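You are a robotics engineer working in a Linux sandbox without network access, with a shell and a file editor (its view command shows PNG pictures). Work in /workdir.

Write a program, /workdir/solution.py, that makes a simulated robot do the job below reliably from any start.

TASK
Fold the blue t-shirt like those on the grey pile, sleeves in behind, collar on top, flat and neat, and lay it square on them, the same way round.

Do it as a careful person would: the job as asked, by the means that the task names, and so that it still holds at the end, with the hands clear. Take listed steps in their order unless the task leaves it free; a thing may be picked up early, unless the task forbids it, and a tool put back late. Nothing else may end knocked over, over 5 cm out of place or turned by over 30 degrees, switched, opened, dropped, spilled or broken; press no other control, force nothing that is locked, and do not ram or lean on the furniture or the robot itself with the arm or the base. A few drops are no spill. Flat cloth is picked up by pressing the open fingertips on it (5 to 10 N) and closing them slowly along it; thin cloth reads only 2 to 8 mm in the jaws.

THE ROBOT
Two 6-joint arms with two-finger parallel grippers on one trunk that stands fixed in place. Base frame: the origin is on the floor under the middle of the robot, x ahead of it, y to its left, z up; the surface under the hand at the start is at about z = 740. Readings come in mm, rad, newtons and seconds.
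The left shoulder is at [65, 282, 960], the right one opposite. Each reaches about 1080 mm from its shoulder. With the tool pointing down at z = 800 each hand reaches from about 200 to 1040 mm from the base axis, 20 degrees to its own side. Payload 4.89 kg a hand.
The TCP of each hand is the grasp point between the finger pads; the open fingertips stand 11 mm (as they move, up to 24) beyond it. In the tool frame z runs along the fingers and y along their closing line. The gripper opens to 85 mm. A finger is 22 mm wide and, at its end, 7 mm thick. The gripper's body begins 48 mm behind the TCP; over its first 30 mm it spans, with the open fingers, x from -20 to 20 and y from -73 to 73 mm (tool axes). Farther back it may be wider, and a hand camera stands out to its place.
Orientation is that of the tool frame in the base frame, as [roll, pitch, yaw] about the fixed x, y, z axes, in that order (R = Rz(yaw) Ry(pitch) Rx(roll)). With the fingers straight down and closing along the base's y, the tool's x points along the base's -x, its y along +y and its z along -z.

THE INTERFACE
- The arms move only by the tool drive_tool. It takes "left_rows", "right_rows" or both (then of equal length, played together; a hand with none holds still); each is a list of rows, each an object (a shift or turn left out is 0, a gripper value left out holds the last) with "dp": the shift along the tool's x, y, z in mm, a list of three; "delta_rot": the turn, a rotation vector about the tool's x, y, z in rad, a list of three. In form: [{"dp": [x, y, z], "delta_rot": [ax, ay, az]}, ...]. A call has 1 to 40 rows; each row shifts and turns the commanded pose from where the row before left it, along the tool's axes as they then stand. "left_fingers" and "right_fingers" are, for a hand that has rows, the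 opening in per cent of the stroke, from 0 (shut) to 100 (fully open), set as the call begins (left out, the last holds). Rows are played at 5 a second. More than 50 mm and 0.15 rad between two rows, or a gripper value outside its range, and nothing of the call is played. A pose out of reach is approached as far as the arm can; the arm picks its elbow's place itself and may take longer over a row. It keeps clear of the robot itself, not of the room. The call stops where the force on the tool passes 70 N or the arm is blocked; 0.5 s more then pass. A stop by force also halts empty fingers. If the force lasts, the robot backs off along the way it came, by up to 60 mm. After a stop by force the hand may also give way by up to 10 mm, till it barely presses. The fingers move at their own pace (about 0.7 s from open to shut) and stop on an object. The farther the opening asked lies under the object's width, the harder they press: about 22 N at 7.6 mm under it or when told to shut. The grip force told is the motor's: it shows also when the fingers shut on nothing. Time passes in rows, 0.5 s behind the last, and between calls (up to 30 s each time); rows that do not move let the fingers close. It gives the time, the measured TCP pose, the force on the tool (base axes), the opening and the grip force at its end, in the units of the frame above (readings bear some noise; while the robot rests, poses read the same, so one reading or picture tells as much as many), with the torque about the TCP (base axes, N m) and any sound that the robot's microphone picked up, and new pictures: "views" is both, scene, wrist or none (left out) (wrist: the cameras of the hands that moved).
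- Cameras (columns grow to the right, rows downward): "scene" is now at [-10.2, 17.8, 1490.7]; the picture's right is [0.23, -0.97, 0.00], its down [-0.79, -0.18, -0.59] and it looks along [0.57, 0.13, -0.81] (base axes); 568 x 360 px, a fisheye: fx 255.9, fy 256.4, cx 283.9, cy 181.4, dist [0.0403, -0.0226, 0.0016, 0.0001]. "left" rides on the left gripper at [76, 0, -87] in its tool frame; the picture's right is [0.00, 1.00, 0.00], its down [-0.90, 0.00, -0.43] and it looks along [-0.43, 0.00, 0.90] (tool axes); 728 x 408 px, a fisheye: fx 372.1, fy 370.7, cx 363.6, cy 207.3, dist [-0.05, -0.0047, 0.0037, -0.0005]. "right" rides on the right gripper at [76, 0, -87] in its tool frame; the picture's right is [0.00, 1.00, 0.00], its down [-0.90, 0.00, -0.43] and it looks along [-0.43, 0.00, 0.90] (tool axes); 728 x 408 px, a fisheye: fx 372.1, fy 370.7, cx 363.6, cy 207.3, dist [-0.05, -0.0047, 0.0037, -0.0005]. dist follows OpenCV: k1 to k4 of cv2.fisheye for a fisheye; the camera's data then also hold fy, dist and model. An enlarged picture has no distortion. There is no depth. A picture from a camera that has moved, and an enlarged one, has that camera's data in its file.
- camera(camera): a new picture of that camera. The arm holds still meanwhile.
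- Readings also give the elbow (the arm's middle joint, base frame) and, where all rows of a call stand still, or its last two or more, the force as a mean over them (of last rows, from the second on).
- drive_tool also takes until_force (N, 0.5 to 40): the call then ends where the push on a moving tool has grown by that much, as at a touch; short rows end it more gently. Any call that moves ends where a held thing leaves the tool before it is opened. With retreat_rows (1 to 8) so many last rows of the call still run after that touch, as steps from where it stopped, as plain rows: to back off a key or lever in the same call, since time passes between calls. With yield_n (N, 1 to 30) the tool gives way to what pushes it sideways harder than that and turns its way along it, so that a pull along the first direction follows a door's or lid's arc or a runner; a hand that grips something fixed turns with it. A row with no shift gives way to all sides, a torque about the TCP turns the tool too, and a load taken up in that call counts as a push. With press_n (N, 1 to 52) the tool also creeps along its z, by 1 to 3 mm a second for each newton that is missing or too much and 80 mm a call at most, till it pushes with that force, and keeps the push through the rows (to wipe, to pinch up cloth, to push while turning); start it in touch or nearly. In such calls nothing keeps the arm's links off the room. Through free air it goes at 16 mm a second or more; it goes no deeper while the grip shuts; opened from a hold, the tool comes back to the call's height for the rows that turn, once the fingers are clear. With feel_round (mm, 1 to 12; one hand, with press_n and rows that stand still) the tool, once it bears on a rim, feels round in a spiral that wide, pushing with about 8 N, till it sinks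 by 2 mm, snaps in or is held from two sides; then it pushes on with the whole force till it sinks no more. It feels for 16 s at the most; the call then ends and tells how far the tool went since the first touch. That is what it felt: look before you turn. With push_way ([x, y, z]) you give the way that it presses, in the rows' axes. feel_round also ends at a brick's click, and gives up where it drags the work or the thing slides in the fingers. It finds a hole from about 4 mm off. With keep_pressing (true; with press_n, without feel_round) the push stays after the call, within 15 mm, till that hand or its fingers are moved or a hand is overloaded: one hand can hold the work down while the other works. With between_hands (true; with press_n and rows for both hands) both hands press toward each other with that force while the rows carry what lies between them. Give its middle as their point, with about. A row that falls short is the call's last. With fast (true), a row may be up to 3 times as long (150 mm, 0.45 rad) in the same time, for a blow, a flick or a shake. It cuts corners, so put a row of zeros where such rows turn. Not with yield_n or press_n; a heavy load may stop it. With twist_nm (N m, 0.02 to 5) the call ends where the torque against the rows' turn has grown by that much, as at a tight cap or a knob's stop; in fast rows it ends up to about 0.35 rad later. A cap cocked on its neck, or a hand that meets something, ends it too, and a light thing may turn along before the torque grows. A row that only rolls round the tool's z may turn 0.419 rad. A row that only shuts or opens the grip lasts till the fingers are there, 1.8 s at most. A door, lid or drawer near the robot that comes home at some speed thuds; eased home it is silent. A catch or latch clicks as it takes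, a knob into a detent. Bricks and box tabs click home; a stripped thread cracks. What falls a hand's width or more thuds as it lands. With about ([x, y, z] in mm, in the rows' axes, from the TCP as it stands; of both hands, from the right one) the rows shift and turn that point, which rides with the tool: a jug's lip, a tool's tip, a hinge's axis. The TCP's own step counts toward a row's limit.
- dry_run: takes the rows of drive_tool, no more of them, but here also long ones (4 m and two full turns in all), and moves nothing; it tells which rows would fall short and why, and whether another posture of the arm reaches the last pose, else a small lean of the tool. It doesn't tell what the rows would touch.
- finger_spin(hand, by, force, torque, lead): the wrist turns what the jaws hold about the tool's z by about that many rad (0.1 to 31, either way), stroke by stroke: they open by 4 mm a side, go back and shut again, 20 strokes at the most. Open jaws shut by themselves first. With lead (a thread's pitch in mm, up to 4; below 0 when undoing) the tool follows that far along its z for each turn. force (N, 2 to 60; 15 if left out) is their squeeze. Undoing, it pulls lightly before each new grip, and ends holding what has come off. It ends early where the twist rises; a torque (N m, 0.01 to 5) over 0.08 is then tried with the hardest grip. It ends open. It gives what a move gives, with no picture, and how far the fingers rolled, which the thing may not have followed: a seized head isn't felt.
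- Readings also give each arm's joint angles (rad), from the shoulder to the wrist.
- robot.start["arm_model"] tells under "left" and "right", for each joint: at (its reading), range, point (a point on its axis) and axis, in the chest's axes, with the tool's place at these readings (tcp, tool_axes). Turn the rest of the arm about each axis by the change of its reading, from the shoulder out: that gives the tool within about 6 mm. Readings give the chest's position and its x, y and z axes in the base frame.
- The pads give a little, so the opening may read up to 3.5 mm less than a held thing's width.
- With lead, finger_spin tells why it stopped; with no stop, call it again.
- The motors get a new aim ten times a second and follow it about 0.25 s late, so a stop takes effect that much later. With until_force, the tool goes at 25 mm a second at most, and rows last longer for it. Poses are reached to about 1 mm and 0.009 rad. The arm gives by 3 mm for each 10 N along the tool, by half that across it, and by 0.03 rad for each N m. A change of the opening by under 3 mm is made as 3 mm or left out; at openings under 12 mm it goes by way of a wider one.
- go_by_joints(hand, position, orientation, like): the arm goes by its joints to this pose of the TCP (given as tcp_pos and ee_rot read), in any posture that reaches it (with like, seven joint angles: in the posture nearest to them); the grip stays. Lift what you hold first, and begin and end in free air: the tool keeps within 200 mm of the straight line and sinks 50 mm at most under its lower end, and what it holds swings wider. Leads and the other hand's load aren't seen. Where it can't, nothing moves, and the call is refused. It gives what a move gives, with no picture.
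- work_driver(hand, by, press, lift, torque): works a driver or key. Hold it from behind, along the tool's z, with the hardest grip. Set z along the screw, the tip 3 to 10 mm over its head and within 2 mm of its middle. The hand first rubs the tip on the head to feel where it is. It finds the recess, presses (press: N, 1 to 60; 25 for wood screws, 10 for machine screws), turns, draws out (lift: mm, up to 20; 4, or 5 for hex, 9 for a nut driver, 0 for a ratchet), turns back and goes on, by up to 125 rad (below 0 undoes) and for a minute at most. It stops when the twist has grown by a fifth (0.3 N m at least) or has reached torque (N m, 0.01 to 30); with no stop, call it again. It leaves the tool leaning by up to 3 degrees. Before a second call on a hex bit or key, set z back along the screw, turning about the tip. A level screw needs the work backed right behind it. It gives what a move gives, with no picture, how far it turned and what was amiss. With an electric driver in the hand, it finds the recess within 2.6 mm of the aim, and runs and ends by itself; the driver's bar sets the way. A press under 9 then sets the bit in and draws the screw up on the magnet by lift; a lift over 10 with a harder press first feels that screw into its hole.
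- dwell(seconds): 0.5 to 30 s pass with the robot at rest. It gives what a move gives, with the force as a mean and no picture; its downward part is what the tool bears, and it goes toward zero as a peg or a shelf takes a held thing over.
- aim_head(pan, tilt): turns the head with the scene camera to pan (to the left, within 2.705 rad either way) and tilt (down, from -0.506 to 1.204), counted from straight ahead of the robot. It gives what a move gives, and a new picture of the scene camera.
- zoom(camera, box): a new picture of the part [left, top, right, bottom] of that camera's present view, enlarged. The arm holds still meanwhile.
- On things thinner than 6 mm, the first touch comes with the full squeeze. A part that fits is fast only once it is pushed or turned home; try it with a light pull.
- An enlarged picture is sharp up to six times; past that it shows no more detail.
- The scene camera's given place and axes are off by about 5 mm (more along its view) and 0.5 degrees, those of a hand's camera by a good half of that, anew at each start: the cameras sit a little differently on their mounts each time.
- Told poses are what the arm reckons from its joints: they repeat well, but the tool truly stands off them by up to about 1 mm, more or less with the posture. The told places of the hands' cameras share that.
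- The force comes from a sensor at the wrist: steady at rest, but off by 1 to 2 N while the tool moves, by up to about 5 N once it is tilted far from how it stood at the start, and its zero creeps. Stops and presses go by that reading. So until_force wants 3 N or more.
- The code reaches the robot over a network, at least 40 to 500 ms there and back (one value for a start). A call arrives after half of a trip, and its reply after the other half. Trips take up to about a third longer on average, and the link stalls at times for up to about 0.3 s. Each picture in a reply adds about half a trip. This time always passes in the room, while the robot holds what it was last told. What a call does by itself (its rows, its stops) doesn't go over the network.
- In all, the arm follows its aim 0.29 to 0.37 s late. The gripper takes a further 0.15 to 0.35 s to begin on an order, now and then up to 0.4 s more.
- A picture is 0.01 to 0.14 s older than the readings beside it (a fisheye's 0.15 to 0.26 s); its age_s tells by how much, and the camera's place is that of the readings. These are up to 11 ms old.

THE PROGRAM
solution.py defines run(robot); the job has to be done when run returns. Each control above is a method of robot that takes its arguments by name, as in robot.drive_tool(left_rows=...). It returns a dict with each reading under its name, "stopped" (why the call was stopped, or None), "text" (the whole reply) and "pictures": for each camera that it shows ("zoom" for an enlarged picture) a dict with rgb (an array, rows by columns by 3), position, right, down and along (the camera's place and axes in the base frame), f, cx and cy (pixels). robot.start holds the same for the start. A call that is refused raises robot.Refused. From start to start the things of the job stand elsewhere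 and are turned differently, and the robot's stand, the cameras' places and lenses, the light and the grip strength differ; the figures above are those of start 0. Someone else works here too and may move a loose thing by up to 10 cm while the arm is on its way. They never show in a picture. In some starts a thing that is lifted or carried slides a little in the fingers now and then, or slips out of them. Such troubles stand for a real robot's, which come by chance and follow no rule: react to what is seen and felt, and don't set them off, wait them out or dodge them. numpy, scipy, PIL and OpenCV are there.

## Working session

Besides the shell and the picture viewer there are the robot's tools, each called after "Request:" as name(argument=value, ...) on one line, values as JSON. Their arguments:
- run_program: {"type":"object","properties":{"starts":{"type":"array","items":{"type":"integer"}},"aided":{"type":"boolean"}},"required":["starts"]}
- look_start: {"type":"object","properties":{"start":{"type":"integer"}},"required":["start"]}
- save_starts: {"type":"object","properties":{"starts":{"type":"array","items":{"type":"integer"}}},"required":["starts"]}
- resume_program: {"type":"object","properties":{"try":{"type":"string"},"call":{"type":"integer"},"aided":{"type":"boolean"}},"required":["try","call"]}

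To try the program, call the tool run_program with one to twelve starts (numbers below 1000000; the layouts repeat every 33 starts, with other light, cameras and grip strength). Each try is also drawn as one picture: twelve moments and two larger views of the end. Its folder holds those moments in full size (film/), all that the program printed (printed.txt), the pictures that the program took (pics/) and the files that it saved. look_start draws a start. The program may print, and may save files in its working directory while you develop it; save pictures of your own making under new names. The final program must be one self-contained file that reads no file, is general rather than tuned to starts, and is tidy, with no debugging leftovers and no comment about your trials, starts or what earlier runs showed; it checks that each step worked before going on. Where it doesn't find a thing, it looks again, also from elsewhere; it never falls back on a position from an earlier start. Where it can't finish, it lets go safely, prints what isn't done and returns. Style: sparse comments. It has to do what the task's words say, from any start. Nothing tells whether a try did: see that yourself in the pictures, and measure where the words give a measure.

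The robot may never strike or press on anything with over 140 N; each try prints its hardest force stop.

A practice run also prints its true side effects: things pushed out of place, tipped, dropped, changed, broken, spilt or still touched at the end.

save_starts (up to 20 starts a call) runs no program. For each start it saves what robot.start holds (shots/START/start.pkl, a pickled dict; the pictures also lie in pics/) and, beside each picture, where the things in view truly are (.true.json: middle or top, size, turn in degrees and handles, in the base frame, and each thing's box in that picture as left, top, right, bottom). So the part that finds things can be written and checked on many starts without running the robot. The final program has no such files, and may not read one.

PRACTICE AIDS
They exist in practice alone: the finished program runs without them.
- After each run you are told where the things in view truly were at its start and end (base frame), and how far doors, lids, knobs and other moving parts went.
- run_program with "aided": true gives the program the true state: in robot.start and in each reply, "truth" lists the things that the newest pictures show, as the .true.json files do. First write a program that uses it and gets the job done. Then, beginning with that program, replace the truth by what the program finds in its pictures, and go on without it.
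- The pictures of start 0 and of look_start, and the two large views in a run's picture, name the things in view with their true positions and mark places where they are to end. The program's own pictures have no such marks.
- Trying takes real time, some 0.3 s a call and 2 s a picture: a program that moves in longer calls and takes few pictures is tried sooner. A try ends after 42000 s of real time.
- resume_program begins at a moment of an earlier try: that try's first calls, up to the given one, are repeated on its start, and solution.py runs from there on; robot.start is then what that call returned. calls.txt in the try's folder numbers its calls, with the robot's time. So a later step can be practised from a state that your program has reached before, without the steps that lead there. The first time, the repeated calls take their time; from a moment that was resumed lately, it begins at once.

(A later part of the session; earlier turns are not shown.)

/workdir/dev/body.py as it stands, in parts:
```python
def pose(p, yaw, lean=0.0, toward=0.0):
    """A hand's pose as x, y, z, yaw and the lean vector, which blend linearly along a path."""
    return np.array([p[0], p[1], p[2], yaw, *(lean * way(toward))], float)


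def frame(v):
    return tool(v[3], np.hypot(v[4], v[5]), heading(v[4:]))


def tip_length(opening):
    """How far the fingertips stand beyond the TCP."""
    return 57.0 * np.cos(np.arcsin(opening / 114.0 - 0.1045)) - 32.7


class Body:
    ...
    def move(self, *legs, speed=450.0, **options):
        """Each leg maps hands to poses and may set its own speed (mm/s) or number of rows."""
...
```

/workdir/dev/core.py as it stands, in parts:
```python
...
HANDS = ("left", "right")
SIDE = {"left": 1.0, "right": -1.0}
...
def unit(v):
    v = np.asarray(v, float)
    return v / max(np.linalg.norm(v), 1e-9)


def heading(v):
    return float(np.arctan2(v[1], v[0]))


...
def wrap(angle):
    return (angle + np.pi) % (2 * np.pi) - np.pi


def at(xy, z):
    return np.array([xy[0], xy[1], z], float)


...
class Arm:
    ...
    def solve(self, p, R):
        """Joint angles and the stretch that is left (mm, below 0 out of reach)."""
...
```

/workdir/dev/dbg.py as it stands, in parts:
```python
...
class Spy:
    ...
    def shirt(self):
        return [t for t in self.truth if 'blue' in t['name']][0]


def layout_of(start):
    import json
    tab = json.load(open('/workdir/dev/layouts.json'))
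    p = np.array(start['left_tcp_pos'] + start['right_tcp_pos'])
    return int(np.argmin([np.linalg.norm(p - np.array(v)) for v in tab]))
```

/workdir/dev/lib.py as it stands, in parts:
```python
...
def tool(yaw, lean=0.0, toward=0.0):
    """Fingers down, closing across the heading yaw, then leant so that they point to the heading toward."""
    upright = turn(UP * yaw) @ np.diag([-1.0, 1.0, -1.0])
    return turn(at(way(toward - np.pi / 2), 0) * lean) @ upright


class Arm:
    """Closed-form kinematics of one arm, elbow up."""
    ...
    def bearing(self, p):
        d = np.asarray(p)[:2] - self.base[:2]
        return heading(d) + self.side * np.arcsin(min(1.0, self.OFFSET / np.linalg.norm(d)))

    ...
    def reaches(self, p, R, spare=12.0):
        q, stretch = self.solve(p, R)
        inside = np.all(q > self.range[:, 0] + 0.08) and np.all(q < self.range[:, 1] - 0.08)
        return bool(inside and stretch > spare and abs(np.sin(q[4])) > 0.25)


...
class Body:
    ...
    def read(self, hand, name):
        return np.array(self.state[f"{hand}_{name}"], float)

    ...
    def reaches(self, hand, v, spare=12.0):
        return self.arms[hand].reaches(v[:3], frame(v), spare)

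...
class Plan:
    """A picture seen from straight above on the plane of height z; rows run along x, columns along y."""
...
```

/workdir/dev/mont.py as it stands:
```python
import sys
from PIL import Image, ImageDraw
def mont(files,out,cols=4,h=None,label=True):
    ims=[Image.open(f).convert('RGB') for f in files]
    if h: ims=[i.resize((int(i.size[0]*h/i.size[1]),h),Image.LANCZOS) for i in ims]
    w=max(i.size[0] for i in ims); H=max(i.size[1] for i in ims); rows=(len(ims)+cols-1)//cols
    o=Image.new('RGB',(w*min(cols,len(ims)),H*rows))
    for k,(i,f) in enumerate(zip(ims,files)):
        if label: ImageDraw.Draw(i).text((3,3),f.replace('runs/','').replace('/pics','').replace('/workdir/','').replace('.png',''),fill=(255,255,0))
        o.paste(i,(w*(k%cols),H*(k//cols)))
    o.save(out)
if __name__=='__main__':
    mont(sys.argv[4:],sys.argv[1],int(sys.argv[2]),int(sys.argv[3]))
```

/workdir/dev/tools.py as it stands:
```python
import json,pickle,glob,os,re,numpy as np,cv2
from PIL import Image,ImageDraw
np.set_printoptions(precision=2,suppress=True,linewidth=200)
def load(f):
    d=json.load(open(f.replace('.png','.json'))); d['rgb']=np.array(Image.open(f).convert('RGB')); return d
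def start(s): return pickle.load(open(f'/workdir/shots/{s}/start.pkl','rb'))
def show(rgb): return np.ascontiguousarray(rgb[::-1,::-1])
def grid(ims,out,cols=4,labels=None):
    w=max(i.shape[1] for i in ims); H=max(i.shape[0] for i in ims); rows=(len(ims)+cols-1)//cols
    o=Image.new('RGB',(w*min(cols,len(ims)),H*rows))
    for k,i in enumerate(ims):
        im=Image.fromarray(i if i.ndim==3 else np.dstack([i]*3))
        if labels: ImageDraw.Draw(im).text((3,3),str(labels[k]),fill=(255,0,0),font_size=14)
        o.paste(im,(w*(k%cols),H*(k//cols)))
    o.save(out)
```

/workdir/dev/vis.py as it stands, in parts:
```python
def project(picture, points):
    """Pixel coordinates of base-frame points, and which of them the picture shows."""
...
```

View /workdir/pics/a.png

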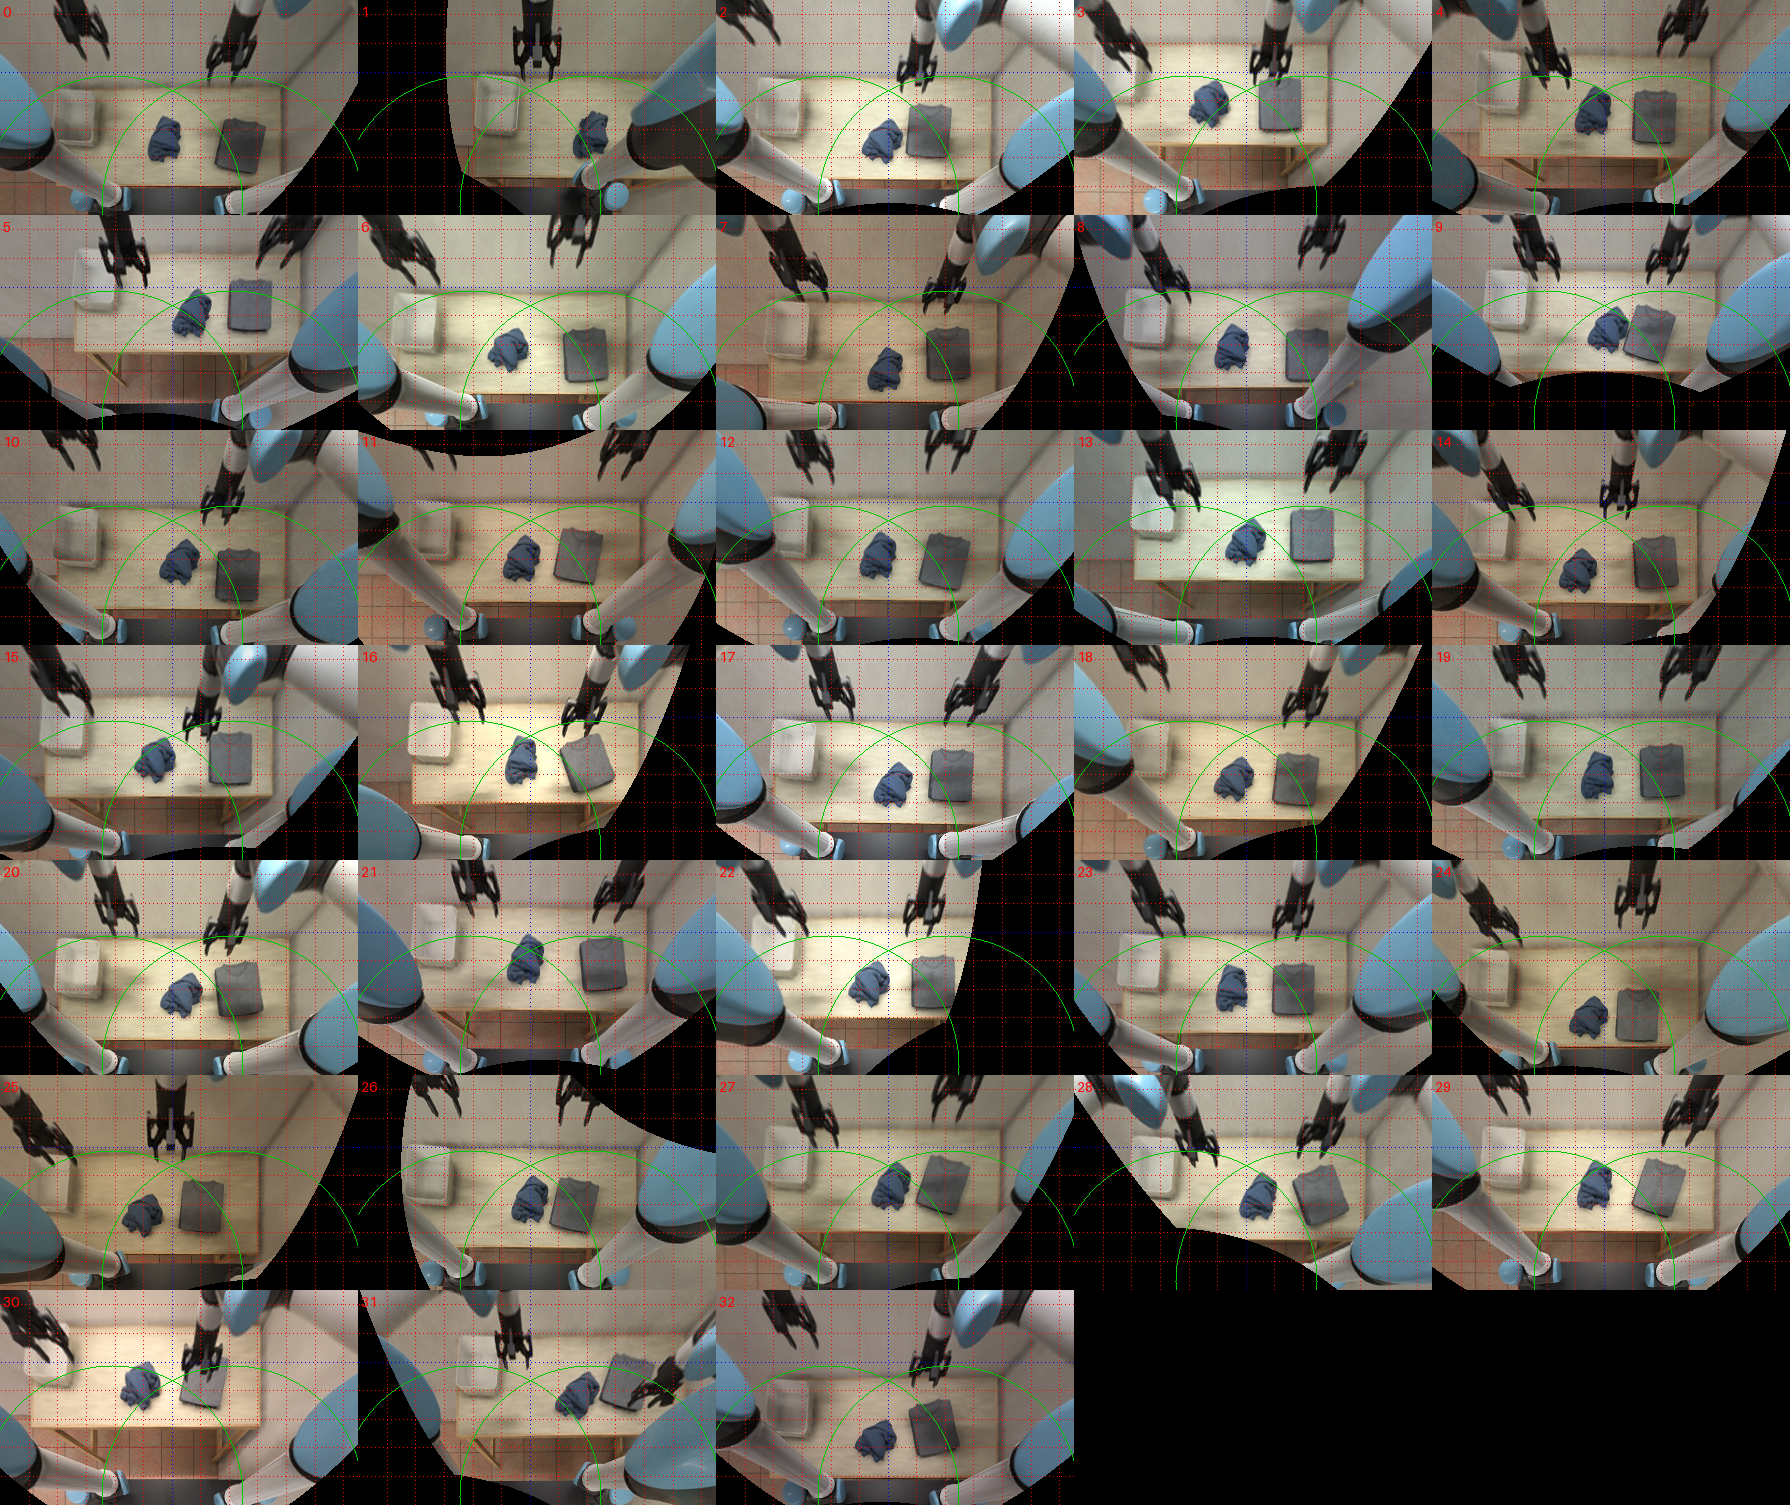

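```bash
cd /workdir/dev; cat > /tmp/t.py <<'E'
import sys; sys.path.insert(0,'/workdir/dev')
from lib import *; from tools import *
ims=[]
for s in (0,2,13,16,19,25,30,32):
    P=Plan(start(s)['pictures']['scene'],(100,-1000),(1350,1100),740,4.)
    L=np.log(cv2.GaussianBlur(P.rgb.astype(np.float32),(0,0),0.8)+4)
    yb=(L[...,0]+L[...,1])/2-L[...,2]; rg=L[...,0]-L[...,1]
    t=json.load(open(f'/workdir/shots/{s}/pics/000_scene.true.json'))['things']
    c=np.array(t[0]['centre'][:2]); g=np.array(t[1]['centre'][:2])
    def ix(p): return tuple(((p-P.low)/4).astype(int))
    def m(a,p): i,j=ix(p); return np.median(a[i-8:i+8,j-8:j+8])
    tb=c+[0,230]
    print(s,[(np.array([m(L[...,1],p),m(yb,p),m(rg,p)])) for p in (c,g,tb)])
    f=lambda a:np.clip(a,0,255).astype(np.uint8)
    ims+=[show(P.rgb),show(f(128+(yb-m(yb,tb))*500)),show(f(128+(rg-m(rg,tb))*800))]
grid(ims[:15],'/workdir/pics/a.png',3)
E
python3 /tmp/t.py
```

```text
0 [array([ 4.27, -0.31, -0.22], dtype=float32), array([ 4.  ,  0.02, -0.01], dtype=float32), array([5.09, 0.19, 0.05], dtype=float32)]
2 [array([ 4.7 , -0.34, -0.22], dtype=float32), array([ 4.54, -0.02, -0.03], dtype=float32), array([5.46, 0.15, 0.02], dtype=float32)]
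13 [array([ 4.46, -0.4 , -0.3 ], dtype=float32), array([ 4.86, -0.09, -0.11], dtype=float32), array([ 5.41,  0.1 , -0.04], dtype=float32)]
16 [array([ 4.38, -0.25, -0.17], dtype=float32), array([4.92, 0.04, 0.01], dtype=float32), array([5.47, 0.23, 0.08], dtype=float32)]
19 [array([ 4.19, -0.35, -0.26], dtype=float32), array([ 4.35, -0.05, -0.06], dtype=float32), array([5.11, 0.15, 0.01], dtype=float32)]
25 [array([ 4.2 , -0.17, -0.13], dtype=float32), array([4.37, 0.15, 0.07], dtype=float32), array([4.96, 0.36, 0.13], dtype=float32)]
30 [array([ 4.61, -0.27, -0.13], dtype=float32), array([4.9 , 0.03, 0.05], dtype=float32), array([5.42, 0.2 , 0.09], dtype=float32)]
32 [array([ 4.28, -0.33, -0.16], dtype=float32), array([ 4.1 , -0.  ,  0.04], dtype=float32), array([5.05, 0.18, 0.1 ], dtype=float32)]
```

View /workdir/pics/a.png

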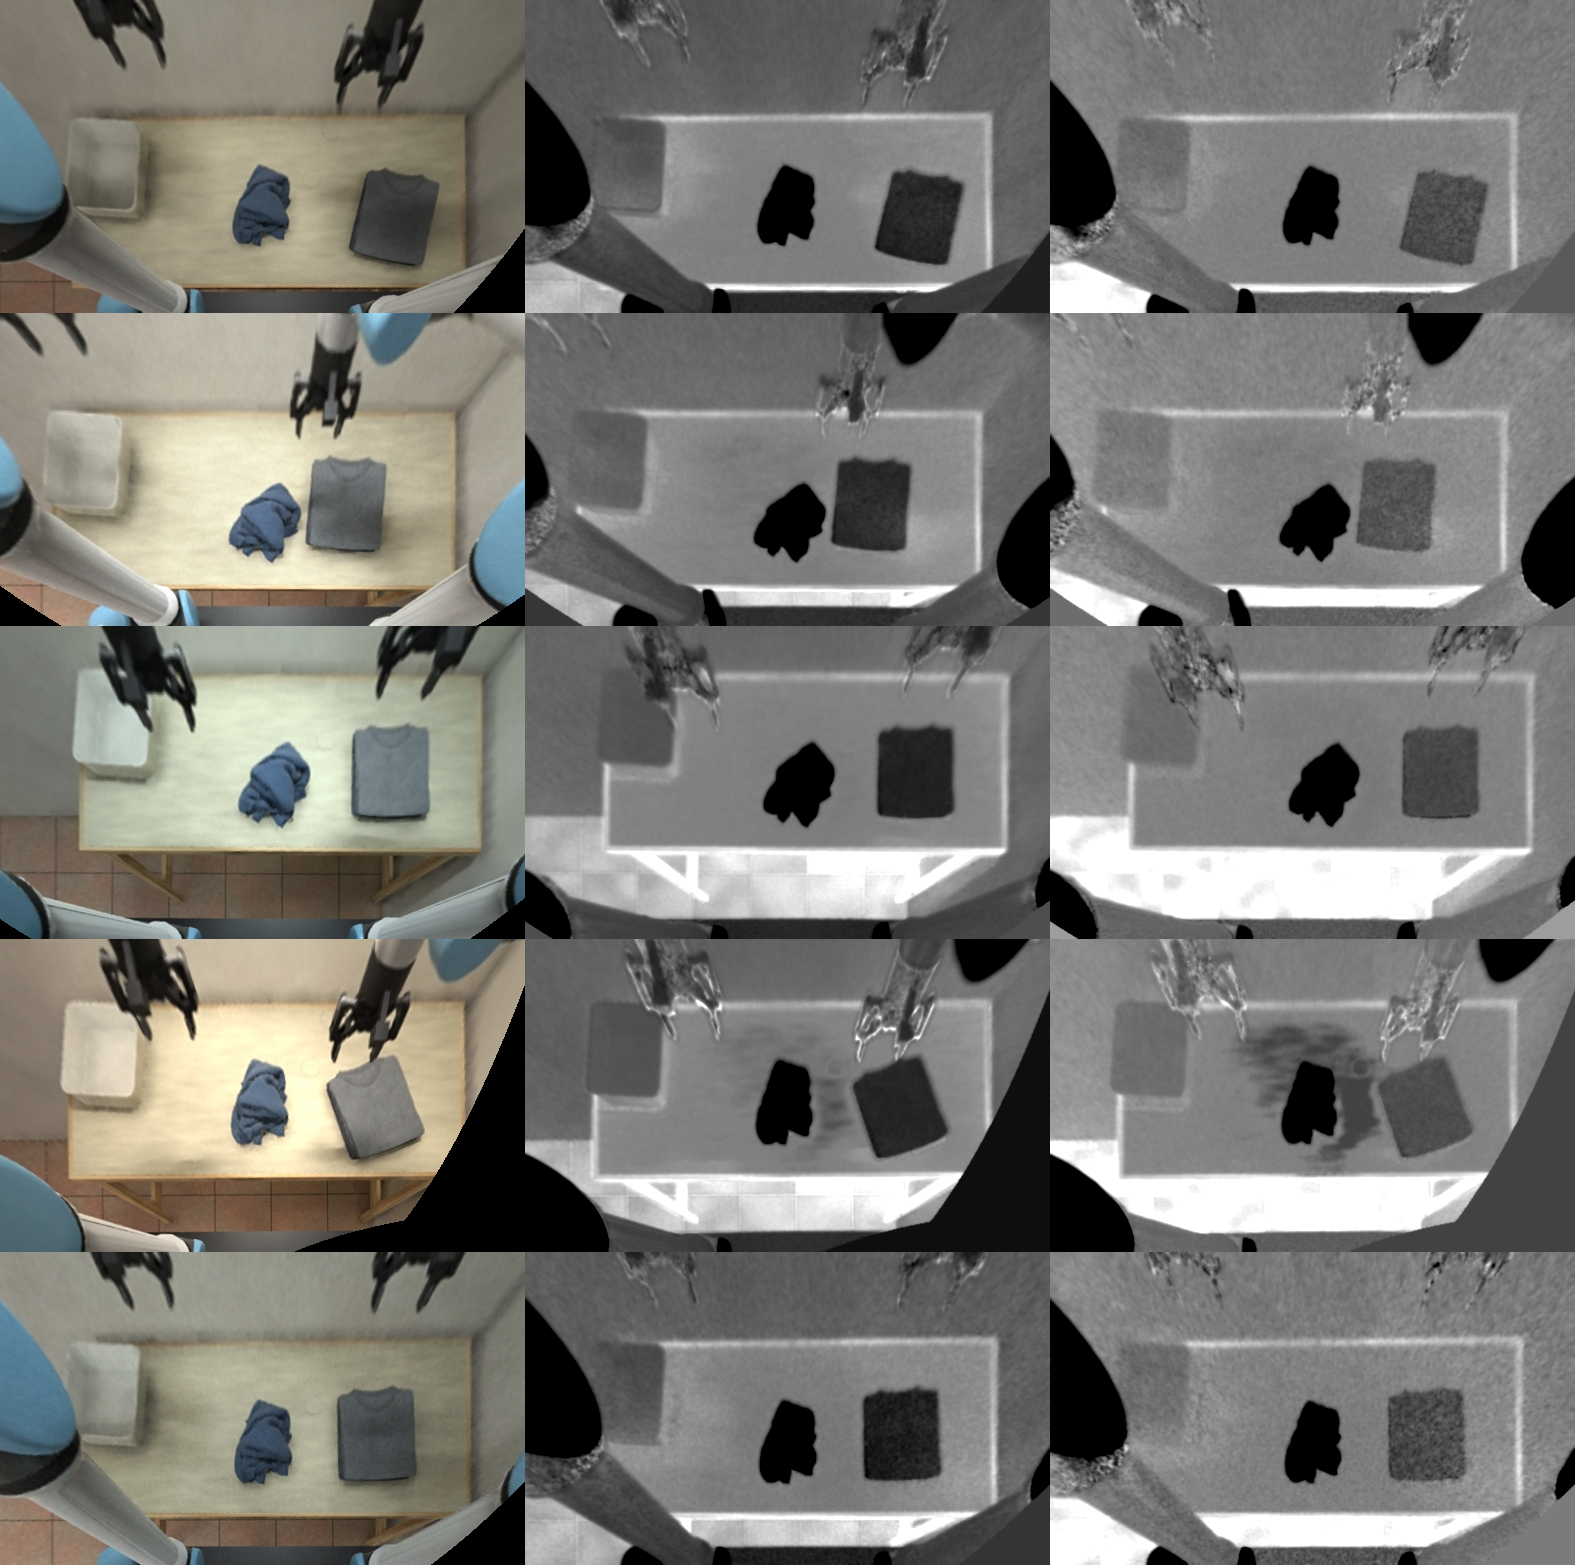

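```bash
cd /workdir/dev; cat >> vis.py <<'E'

    def tint(self, blur=1.0):
        """Yellowness against the table top: about -0.2 on the grey shirts and -0.5 on the blue one."""
        logs = np.log(cv2.GaussianBlur(self.rgb.astype(np.float32), (0, 0), blur) + 4)
        yellow = (logs[..., 0] + logs[..., 1]) / 2 - logs[..., 2]
        lit = self.seen & (logs[..., 1] > np.percentile(logs[..., 1][self.seen], 85) - 0.35)
        counts, edges = np.histogram(yellow[lit], 120, (-0.3, 0.9))
        peak = edges[np.argmax(ndimage.gaussian_filter1d(counts.astype(float), 1.5))] + 0.005
        return np.where(self.seen, yellow - peak, 0)

    def index(self, xy):
        return (np.asarray(xy) - self.low) / self.cell


def table_edges(plan):
    tint = plan.tint()
    xs, ys = plan.xy[:, 0, 0], plan.xy[0, :, 1]
    band = np.percentile(tint[:, (ys > -300) & (ys < 400)], 70, axis=1)
    rim = band - ndimage.median_filter(band, int(90 / plan.cell))
    top = (np.abs(band) < 0.045) & (xs > 150)
    runs, _ = ndimage.label(top)
    inside = xs[runs == np.argmax(np.bincount(runs)[1:]) + 1]
    return inside[0] - 14, inside[-1] + 14
E
cat core.py body.py vis.py > lib.py; cat > /tmp/t.py <<'E'
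import sys; sys.path.insert(0,'/workdir/dev')
from lib import *; from tools import *
out=[]
for s in range(33):
    P=Plan(start(s)['pictures']['scene'],(100,-1000),(1350,1100),740,4.)
    out.append([float(x) for x in table_edges(P)]); print(s,out[-1],end='; ')
E
python3 /tmp/t.py
```

```text
0 [890.0, 1362.0]; 1 [966.0, 1362.0]; 2 [954.0, 1362.0]; 3 [722.0, 1182.0]; 4 [410.0, 1102.0]; 5 [554.0, 1226.0]; 6 [950.0, 1362.0]; 7 [894.0, 1362.0]; 8 [302.0, 974.0]; 9 [414.0, 1098.0]; 10 [954.0, 1362.0]; 11 [1002.0, 1362.0]; 12 [1022.0, 1362.0]; 13 [458.0, 1142.0]; 14 [994.0, 1362.0]; 15 [450.0, 1130.0]; 16 [402.0, 1082.0]; 17 [966.0, 1362.0]; 18 [978.0, 1362.0]; 19 [994.0, 1362.0]; 20 [954.0, 1362.0]; 21 [462.0, 1158.0]; 22 [410.0, 1062.0]; 23 [982.0, 1362.0]; 24 [890.0, 1362.0]; 25 [946.0, 1178.0]; 26 [994.0, 1362.0]; 27 [414.0, 1106.0]; 28 [354.0, 1058.0]; 29 [418.0, 1110.0]; 30 [914.0, 1238.0]; 31 [490.0, 1162.0]; 32 [886.0, 1362.0]; 
```

```bash
cd /workdir/dev; python3 - <<'E'
s=open('vis.py').read()
s=s[:s.index('def table_edges')]+'''def first_rim(coords, profile, seed, direction):
    """Where the table's wooden rim first shows on a tint profile, going out from the seed."""
    order = np.flatnonzero(direction * (coords - seed) > 0)[::direction]
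    rise = profile[order] - ndimage.median_filter(profile[order], 25, origin=12, mode="nearest")
    hits = np.flatnonzero((rise > 0.04) & (profile[order] > 0.04))
    return float(coords[order[hits[0]]]) + 12 * direction if len(hits) else None


def table_edges(plan, seed):
    tint = plan.tint()
    xs, ys = plan.xy[:, 0, 0], plan.xy[0, :, 1]
    band = np.percentile(tint[:, np.abs(ys - seed[1]) < 400], 70, axis=1)
    return first_rim(xs, band, seed[0], -1), first_rim(xs, band, seed[0], 1)
'''
open('vis.py','w').write(s)
E
cat core.py body.py vis.py > lib.py; cat > /tmp/t.py <<'E'
import sys; sys.path.insert(0,'/workdir/dev')
from lib import *; from tools import *
out=[]
for s in range(33):
    P=Plan(start(s)['pictures']['scene'],(100,-1000),(1350,1100),740,4.)
    t=json.load(open(f'/workdir/shots/{s}/pics/000_scene.true.json'))['things']
    out.append(table_edges(P,t[0]['centre'])); print(s,out[-1],end='; ')
E
python3 /tmp/t.py
```

```text
0 (204.0, 876.0); 1 (264.0, 948.0); 2 (252.0, 944.0); 3 (496.0, 1184.0); 4 (408.0, 1100.0); 5 (548.0, 1220.0); 6 (256.0, 940.0); 7 (200.0, 884.0); 8 (300.0, 976.0); 9 (412.0, 1096.0); 10 (252.0, 940.0); 11 (304.0, 984.0); 12 (320.0, 1008.0); 13 (456.0, 1144.0); 14 (300.0, 980.0); 15 (448.0, 1132.0); 16 (404.0, 1084.0); 17 (260.0, 948.0); 18 (288.0, 964.0); 19 (300.0, 984.0); 20 (248.0, 940.0); 21 (460.0, 1156.0); 22 (400.0, 1084.0); 23 (300.0, 968.0); 24 (200.0, 880.0); 25 (252.0, 936.0); 26 (300.0, 976.0); 27 (412.0, 1108.0); 28 (352.0, 1056.0); 29 (416.0, 1108.0); 30 (548.0, 1236.0); 31 (492.0, 1168.0); 32 (192.0, 876.0); 
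```

```bash
cd /workdir/dev; cat > chain.py <<'E'
import numpy as np, cv2
def sim(paths, L=0.6, n=16, damp=1.0, drag=0.0, mu=0.5, tau=0.1, dt=0.002, rec=False):
    """paths: (B,rows+1,2) x,z(m) of hand, 0.2 s per row. returns final chain (B,n+1,2)"""
    B=len(paths); l=L/n; T=(paths.shape[1]-1)*0.2+0.8
    p=np.repeat(paths[:,:1],n+1,1).copy(); p[:,:,1]-=np.arange(n+1)*l; v=np.zeros_like(p); h=paths[:,0].copy(); h2=h.copy(); frames=[]
    for k in range(int(T/dt)):
        t=min(k*dt/0.2,paths.shape[1]-1-1e-6); i=int(t); c=paths[:,i]*(1-(t-i))+paths[:,i+1]*(t-i)
        h2+=(c-h2)*dt/tau*2; h+=(h2-h)*dt/tau*2
        v[...,1]-=9.81*dt; v*=1-damp*dt
        if drag:
            tg=np.gradient(p,axis=1); nr=np.stack([-tg[...,1],tg[...,0]],-1); nr/=np.linalg.norm(nr,axis=-1,keepdims=True)+1e-9
            vn=(v*nr).sum(-1,keepdims=True); v-=drag*np.abs(vn)*vn*nr*dt
        q=p+v*dt; q[:,0]=h; pen=np.zeros((B,n+1))
        for it in range(6):
            for o in (0,1):
                a=np.arange(o,n,2); d=q[:,a+1]-q[:,a]; m=np.linalg.norm(d,axis=-1,keepdims=True); e=d*(1-l/m)
                w=np.where(a==0,0,0.5)[None,:,None]; q[:,a]+=e*w; q[:,a+1]-=e*(1-w)
            dd=np.maximum(-q[...,1],0); q[...,1]+=dd; pen+=dd
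        s=q[...,0]-p[...,0]; q[...,0]-=np.sign(s)*np.minimum(np.abs(s),mu*pen); q[:,0]=h
        v=(q-p)/dt; p=q
        if rec and k%50==0: frames.append(p.copy())
    return (p,np.array(frames)) if rec else p
def legs(*a):
    out=[np.array(a[0],float)]
    for x,z,r in a[1:]:
        s=out[-1].copy(); out+=[s+(np.array([x,z])-s)*(i+1)/r for i in range(r)]
    return np.array(out)
if __name__=='__main__':
    from tools import grid
    cases=[legs((0,.64),(.55,.45,4),(.3,.12,3),(0,.02,4),(0,.02,2)),
           legs((0,.64),(.4,.55,3),(.4,.25,2),(.2,.05,2),(0,.02,3),(0,.02,3)),
           legs((0,.64),(.3,.64,2),(.4,.35,2),(.25,.1,2),(0,.02,4),(0,.02,3)),
           legs((.2,.64),(0,.64,2),(.42,.6,3),(.3,.2,3),(0,.02,4),(0,.02,1)),]
    ims=[]
    for drag in (0,2):
        p,fr=sim(np.array(cases),rec=True,drag=drag,damp=0.5)
        for b in range(len(cases)):
            im=np.full((330,480,3),255,np.uint8)
            for k,f in enumerate(fr):
                cv2.polylines(im,[np.int32(np.c_[(f[b,:,0]+.2)*400,310-f[b,:,1]*400])],False,(k*7,0,255-k*7),1)
            ims.append(im); print(drag,b,p[b,-1],p[b,:,0].max())
    grid(ims,'/workdir/pics/a.png',4)
E
python3 chain.py
```

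```text
0 0 [0.22 0.  ] 0.3724073084889197
0 1 [0.15 0.  ] 0.3723254068687315
0 2 [0.15 0.  ] 0.3353091812475301
0 3 [0.3 0. ] 0.4478056863107407
2 0 [0.15 0.  ] 0.37243574600284507
2 1 [0.07 0.  ] 0.33529524146801176
2 2 [0.07 0.  ] 0.297766614102368
2 3 [0.22 0.  ] 0.41032504007606213
```

View /workdir/pics/a.png

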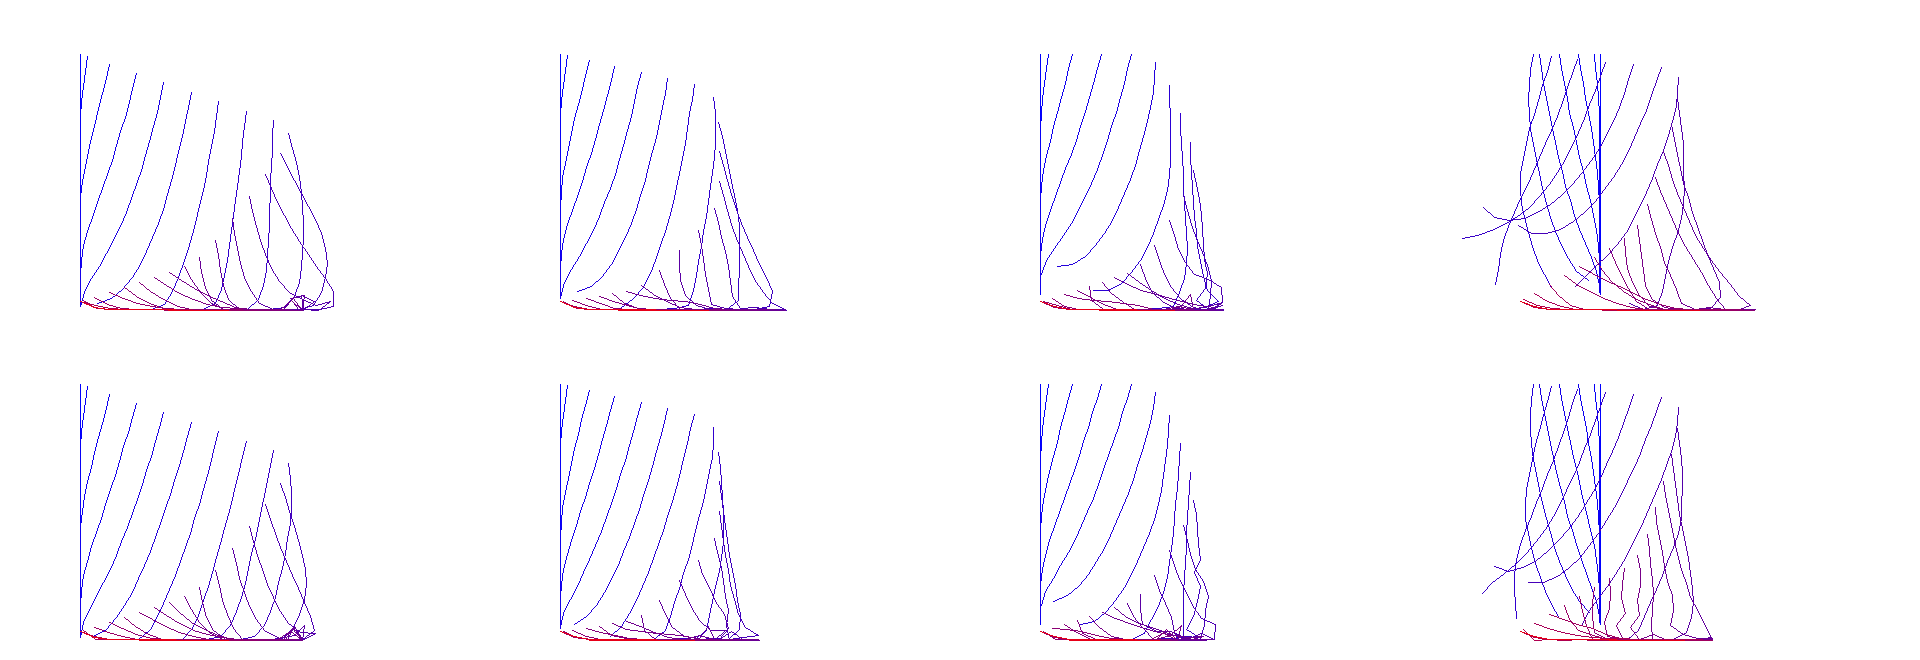

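```bash
cd /workdir/dev; cat > /tmp/t.py <<'E'
import sys; sys.path.insert(0,'/workdir/dev')
from lib import *; from tools import *; from chain import *
d=start(0); A=Arm('left',d)
for y in (420,200,0,-200,-350):
  row=[]
  for z in (765,900,1100,1200,1300,1400,1500):
    best=(0,0)
    for lean in np.arange(0,1.3,0.2):
        x=100
        for xx in range(300,1200,10):
            psi=A.bearing([xx,y])
            if A.reaches(np.array([xx,y,z]),tool(0,lean,0)): x=xx
        if x>best[0]: best=(x,round(float(lean),1))
    row.append(best)
  print(y,row)
for lean in (0,0.3,0.6,0.8):
    print(lean,[max([xx for xx in range(300,1200,10) if A.reaches(np.array([xx,200,z]),tool(0,lean,0))]+[0]) for z in (765,900,1100,1200,1300,1400,1500)])
E
python3 /tmp/t.py
```

```text
420 [(1120, 1.0), (1130, 1.0), (1120, 1.2), (1100, 1.2), (1060, 1.2), (1010, 1.2), (930, 1.2)]
200 [(1090, 1.0), (1100, 1.0), (1090, 1.2), (1070, 1.2), (1030, 1.2), (970, 1.2), (890, 1.2)]
0 [(1010, 1.0), (1020, 1.0), (1010, 1.2), (980, 1.2), (940, 1.2), (880, 1.2), (780, 1.2)]
-200 [(860, 0.8), (880, 1.0), (860, 1.2), (820, 1.2), (770, 1.2), (680, 1.2), (520, 1.2)]
-350 [(680, 0.8), (700, 1.0), (660, 1.2), (610, 1.2), (500, 1.2), (100, 0.0), (100, 0.0)]
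0 [940, 920, 840, 780, 690, 550, 0]
0.3 [1010, 1000, 930, 880, 800, 680, 490]
0.6 [1060, 1060, 1010, 960, 900, 800, 670]
0.8 [1080, 1090, 1050, 1010, 950, 880, 760]
```

```bash
cd /workdir/dev; cat > /tmp/t.py <<'E'
import sys; sys.path.insert(0,'/workdir/dev')
from tools import *; from chain import *
rng=np.random.default_rng(0)
x0=float(sys.argv[1])
def lim(z): return (np.interp(740+z*1000,[765,900,1100,1200,1300,1400,1500],[1080,1090,1050,1010,950,880,760])-20-x0)/1000
def mk(th):
    # start x, turn x, z at turn, z start, mid x, mid z
    out=[]
    for t in th:
        xs,zs,xt,zt,xm,zm,xn,zn=t
        out.append(legs((xs,zs),(xt,zt,NF),(xm,zm,2),(xn,zn,2),(0,.02,4),(0,.02,1)))
    return np.array(out)
ims=[]
for NF in (3,4):
  mu=np.array([0,.7,.4,.65,.35,.4,.25,.15]); sd=np.array([.1,.03,.1,.08,.1,.1,.1,.1])
  for it in range(9):
    th=mu+sd*rng.standard_normal((120,8)); th[0]=mu; P=mk(th)
    c=np.maximum(np.linalg.norm(np.diff(P,axis=1),axis=-1)-.145,0).sum(1)*5+np.maximum(P[...,0]-lim(P[...,1]),0).sum(1)*5+np.maximum(.66-th[:,1],0)*5+np.maximum(.02-P[...,1],0).sum(1)*5+np.maximum((330-x0)/1000-th[:,0],0)*5
    for L,dm,dr in ((.58,.3,0),(.62,1,1.5)):
        p=sim(P,L=L,damp=dm,drag=dr,n=10,dt=0.004); c+=L-p[:,-1,0]
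    e=th[np.argsort(c)[:15]]; mu=e.mean(0); sd=e.std(0)*1.1+0.004
  print(x0,NF,mu,c.min())
  for L,dm,dr in ((.58,.3,0),(.62,1,1.5)):
    p,fr=sim(mk([mu]),L=L,damp=dm,drag=dr,rec=True); print(p[0,-1])
    im=np.full((330,480,3),255,np.uint8)
    for k,f in enumerate(fr): cv2.polylines(im,[np.int32(np.c_[(f[0,:,0]+.4)*400,310-f[0,:,1]*400])],False,(k*7,0,255-k*7),1)
    ims.append(im)
grid(ims,f'/workdir/pics/f{int(x0)}.png',4)
E
python3 /tmp/t.py 340 & python3 /tmp/t.py 560; wait; python3 mont.py ../pics/a.png 1 330 ../pics/f340.png ../pics/f560.png
```

```text
560.0 3 [-0.08  0.7   0.32  0.62  0.3   0.52  0.3   0.25] 0.28527276768223864
[0.58 0.  ]
[0.33 0.  ]
560.0 4 [-0.15  0.73  0.31  0.64  0.33  0.48  0.24  0.27] 0.33313170496941874
[0.54 0.  ]
[0.31 0.  ]
340.0 3 [0.1  0.73 0.48 0.68 0.36 0.57 0.32 0.29] 0.004203669960114564
[0.53 0.  ]
[0.62 0.  ]
340.0 4 [0.15 0.71 0.48 0.67 0.38 0.45 0.32 0.22] 0.12764171196831497
[0.58 0.  ]
[0.46 0.  ]
```

View /workdir/pics/a.png

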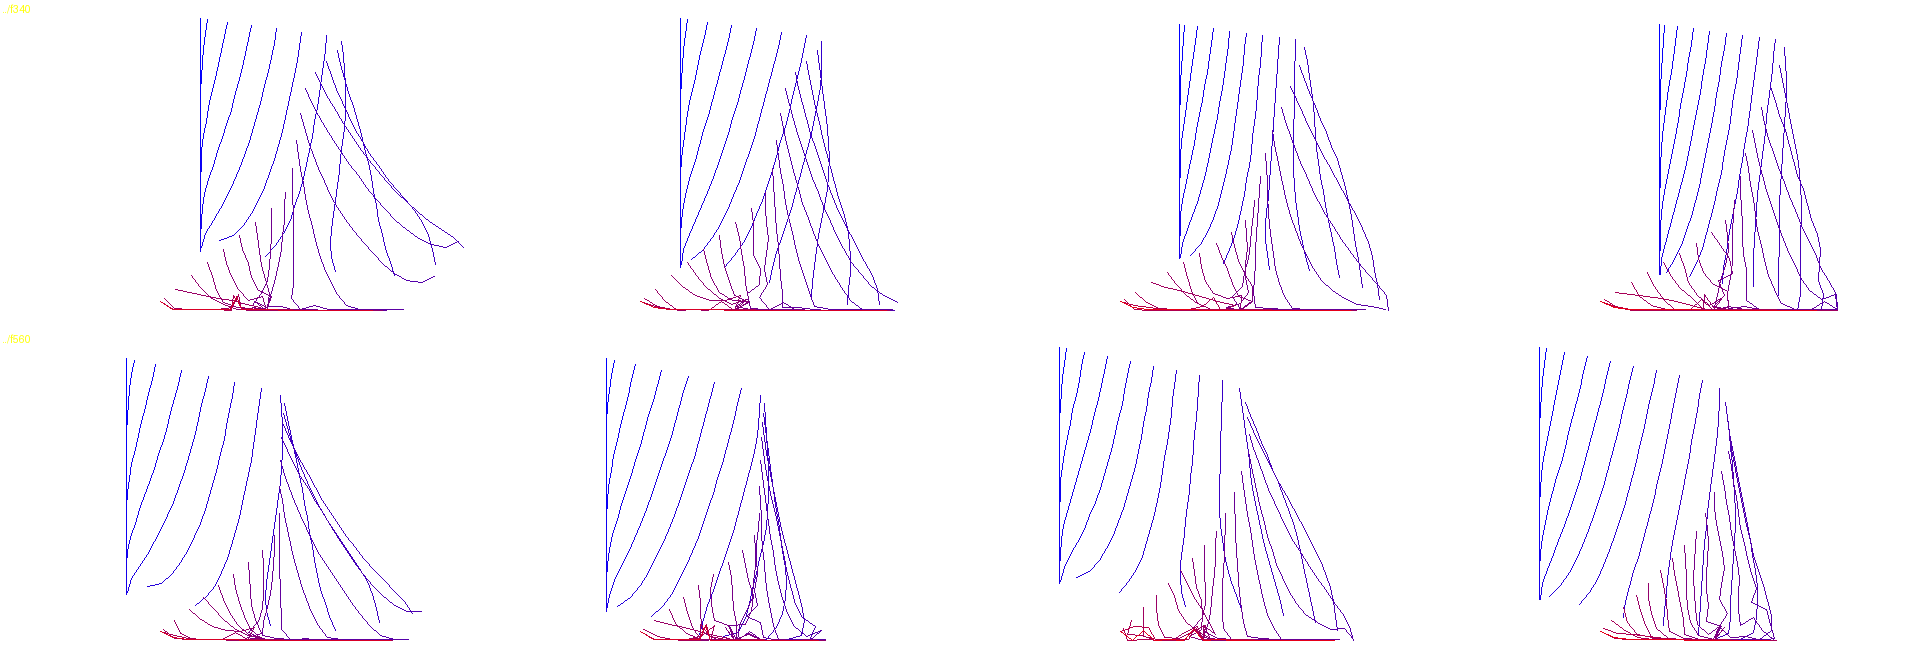

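```bash
cd /workdir/dev; cat > prim.py <<'E'


class Hands:
    def __init__(self, robot):
        self.robot = robot
        self.body = Body(robot)
        self.z = 740.0

    def parked(self, hand):
        return pose([430, 470 * SIDE[hand], 1150], 0.0)

    def fit(self, hand, p, yaw, least=0.0, spare=15.0):
        """The pose at p with the least lean about the closing line that is in reach."""
        for lean in np.arange(least, 1.11, 0.1):
            v = pose(p, yaw, lean, yaw)
            if self.body.reaches(hand, v, spare):
                return v
        return None

    def touching(self, hand, xy, yaw, above=0.0, opening=42.0, least=0.0):
        """The pose that has the fingertips that far above the table at xy."""
        for lean in np.arange(least, 1.11, 0.1):
            v = pose(at(xy, self.z + above + 11 * np.sin(lean)), yaw, lean, yaw)
            v[:3] -= tip_length(opening) * frame(v)[:, 2]
            if self.body.reaches(hand, v, 15) and self.body.reaches(hand, v + [0, 0, 100, 0, 0, 0], 5):
                return v
        return None

    def facing(self, hand, xy, line):
        """The yaw nearest to the arm's own that closes the fingers along the heading line."""
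        own = self.body.arms[hand].bearing(xy)
        return own + wrap(2 * (line + np.pi / 2 - own)) / 2

    def pinch(self, spots, opening=42.0, force=7.0, above=5.0):
        b = self.body
        low = {}
        for h, (xy, line) in spots.items():
            yaw, own = self.facing(h, xy, line), b.arms[h].bearing(xy)
            for t in np.arange(0, 1.01, 0.1):
                low[h] = self.touching(h, xy, yaw + t * (own - yaw), above, opening)
                if low[h] is not None:
                    break
        lift = lambda d: {h: v + [0, 0, d, 0, 0, 0] for h, v in low.items()}
        b.move(lift(120), dict(lift(25), speed=400), dict(low, speed=130), speed=600,
               **{h + "_fingers": opening / 0.85 for h in low})
        b.move(dict(low, rows=3), press_n=force)
        b.move(dict({h: b.now[h] for h in low}, rows=4), press_n=force, **{h + "_fingers": 0 for h in low})
        return {h: float(b.read(h, "gripper_width")) for h in low}

    def let_go(self, hands, opening=50):
        b = self.body
        here = {h: b.now[h] for h in hands}
        b.move(dict(here, rows=2), dict({h: v + [0, 0, 40, 0, 0, 0] for h, v in here.items()}, speed=150),
               {h: v + [0, 0, 140, 0, 0, 0] for h, v in here.items()}, {h: self.parked(h) for h in HANDS},
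               speed=600, **{h + "_fingers": opening for h in hands})

    def zoom(self, low, high):
        picture = self.scene
        corners = np.array([[x, y, self.z] for x in np.linspace(low[0], high[0], 3) for y in np.linspace(low[1], high[1], 3)])
        u, v, _ = project(picture, corners)
        box = [max(0, u.min()), max(0, v.min()), min(567, u.max()), min(359, v.max())]
        return self.robot.zoom(camera="scene", box=[int(c) for c in box])["pictures"]["zoom"]
E
cat > e3.py <<'E'


def run(robot):
    robot = Spy(robot); H = Hands(robot); b = H.body; s = layout_of(robot.start)
    t = robot.shirt()
    b.move({h: H.parked(h) for h in HANDS}, speed=600)
    b.state = robot.aim_head(pan=0.05, tilt=0.87); H.scene = b.state['pictures']['scene']
    xe, xf = table_edges(Plan(H.scene, (100, -1000), (1350, 1100), 740, 4.), t['centre'])
    pile = [q for q in robot.truth if 'folded' in q['name']][0]
    yc = max(60, pile['centre'][1] + 160 + 370)
    print('table', xe, xf, yc)
    look = lambda: H.zoom((xe + 60, yc - 400), (xf, yc + 400))
    look()
    key = lambda i: np.array(robot.shirt()['own_corners'][i][:2])
    mid = lambda: np.array(robot.shirt()['centre'][:2])
    p = key(0); d = unit(mid() - p)
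    H.pinch({'left': (p + 15 * d, heading(d) + np.pi / 2)})
    A = b.arms['left']
    def hi(h, p, yaw=None):
        return H.fit(h, np.array(p, float), b.arms[h].bearing(p) if yaw is None else yaw)
    end = np.array([xe + 330, yc + 330])
    b.move({'left': b.now['left'] + [0, 0, 80, 0, 0, 0], 'speed': 250}, {'left': hi('left', [xe + 250, yc - 280, 1460])}, {'rows': 2},
           {'left': H.touching('left', end - [0, 80], 0.0, 60), 'speed': 450}, {'left': H.touching('left', end, 0.0, 10), 'speed': 300}, speed=600)
    H.let_go(['left'])
    look(); robot.camera(camera='scene')

    def both(pa, pb, width, mode, lines, inset=22, length=640):
        if pa[1] < pb[1]: pa, pb = pb, pa
        c = mid(); spots = {}
        for h, p in (('left', pa), ('right', pb)):
            d = unit(c - p); spots[h] = (p + inset * d, heading(d) + np.pi / 2 if lines is None else lines)
        print('pinch', spots, H.pinch(spots))
        def pair(x, z, w, least=0.0):
            return {h: H.fit(h, np.array([x, yc + SIDE[h] * w / 2, z]), 0.0, least) for h in HANDS}
        x0 = max(xe + 30, 330) if mode == 'away' else xe + 200
        b.move(dict({h: b.now[h] + [0, 0, 80, 0, 0, 0] for h in HANDS}, speed=250), pair(x0, 740 + length + 20, width, 0.3), speed=550)
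        b.move(dict(pair(x0, 740 + length + 20, width + 200, 0.3), speed=50), until_force=4, views='scene')
        w = abs(b.now['left'][1] - b.now['right'][1]) - 8
        print('width', w)
        def low(x, above, least=0.0):
            return {h: H.touching(h, [x, yc + SIDE[h] * w / 2], 0.0, above, 5, least) for h in HANDS}
        if mode == 'away':
            xend = xe + 655
            b.move(dict(pair(x0, 740 + length + 20, w, 0.3), rows=1), dict(low(xend - 110, 70, 0.3), speed=400), dict(low(xend, 6, 0.3), speed=250))
        else:
            xt = min(xe + 600, 860)
            b.move(dict(pair(xe + 200, 1420, w, 0.6), rows=3), dict(pair(xt, 1390, w, 0.8), rows=3), dict(pair(xt - 110, 1190, w, 0.6), rows=2),
                   dict(pair(xe + 260, 900, w, 0.2), rows=3), dict(low(xe + 40, 6), rows=4))
        H.let_go(HANDS)
        look(); robot.camera(camera='scene')
    if s in (0, 7, 10, 17, 20, 8):
        lines = {0: None, 7: None, 10: 0.0, 17: np.pi / 2, 20: None, 8: np.pi / 2}[s]
        both(key(0), key(1), 300, 'toward' if s in (7, 20) else 'away', None)
        both(key(0), key(1), 340, 'toward' if s in (7, 20) else 'away', lines)
    else:
        both(key(0), key(2), 560, 'away', None, length=480)
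        both(key(2), key(3), 480, 'away', None) if s in (6, 12, 19) else both(key(0), key(3), 400, 'away', None)
        both(key(0), key(1), 330, 'away', None)
E
cat core.py body.py vis.py prim.py dbg.py e3.py > ../solution.py
cat > fake.py <<'E'
"""Kinematic stand-in for the robot: catches coding errors and unreachable rows before a real try."""
import sys,copy; sys.path.insert(0,'/workdir'); sys.path.insert(0,'/workdir/dev')
import solution as S
from tools import *
from scipy.spatial.transform import Rotation as Ro
class Fake:
    class Refused(Exception): pass
    def __init__(s,n):
        s.start=start(n); th=json.load(open(f'/workdir/shots/{n}/pics/000_scene.true.json'))['things']; s.start['truth']=th
        s.st=copy.copy(s.start); s.arms={h:S.Arm(h,s.start) for h in S.HANDS}; s.st['text']=''
    def drive_tool(s,**kw):
        s.st=copy.copy(s.st)
        for h in S.HANDS:
            rows=kw.get(h+'_rows')
            if not rows: continue
            assert len(rows)<=40
            p=np.array(s.st[h+'_tcp_pos']); R=Ro.from_euler('xyz',s.st[h+'_ee_rot']).as_matrix()
            for i,r in enumerate(rows[:1] if 'until_force' in kw else rows):
                k=3 if kw.get('fast') else 1
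                assert np.linalg.norm(r['dp'])<=50*k and np.linalg.norm(r['delta_rot'])<=.15*k,r
                p=p+R@r['dp']; R=R@Ro.from_rotvec(r['delta_rot']).as_matrix()
                if not s.arms[h].reaches(p,R,0): print('   UNREACHABLE',h,i,p,s.arms[h].solve(p,R))
            s.st[h+'_tcp_pos']=p.round(1).tolist(); s.st[h+'_ee_rot']=Ro.from_matrix(R).as_euler('xyz').tolist()
            if h+'_fingers' in kw: s.st[h+'_gripper_width']=max(4,kw[h+'_fingers']*.85)
        s.st['clock']=round(s.st['clock']+.9+.2*len(kw.get('left_rows') or kw.get('right_rows')),1)
        return s.st
    def aim_head(s,**kw): return s.st
    def camera(s,**kw): return s.st
    def zoom(s,**kw): return dict(s.st,pictures={'zoom':s.start['pictures'][kw['camera']]})
if __name__=='__main__':
    for n in sys.argv[1:]: print('START',n); S.run(Fake(int(n)))
E
python3 fake.py 0 7 10 17 20 8 6 12 19 14 18 11 2>&1 | grep -e START -e UNRE -e Error -e line -e table | head -60
```

```text
START 0
table 204.0 876.0 60
START 7
table 200.0 884.0 116.0
  File "/workdir/dev/fake.py", line 31, in <module>
    for n in sys.argv[1:]: print('START',n); S.run(Fake(int(n)))
  File "/workdir/solution.py", line 380, in run
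  File "/workdir/solution.py", line 374, in both
  File "/workdir/solution.py", line 165, in move
ValueError: cannot convert float NaN to integer
```

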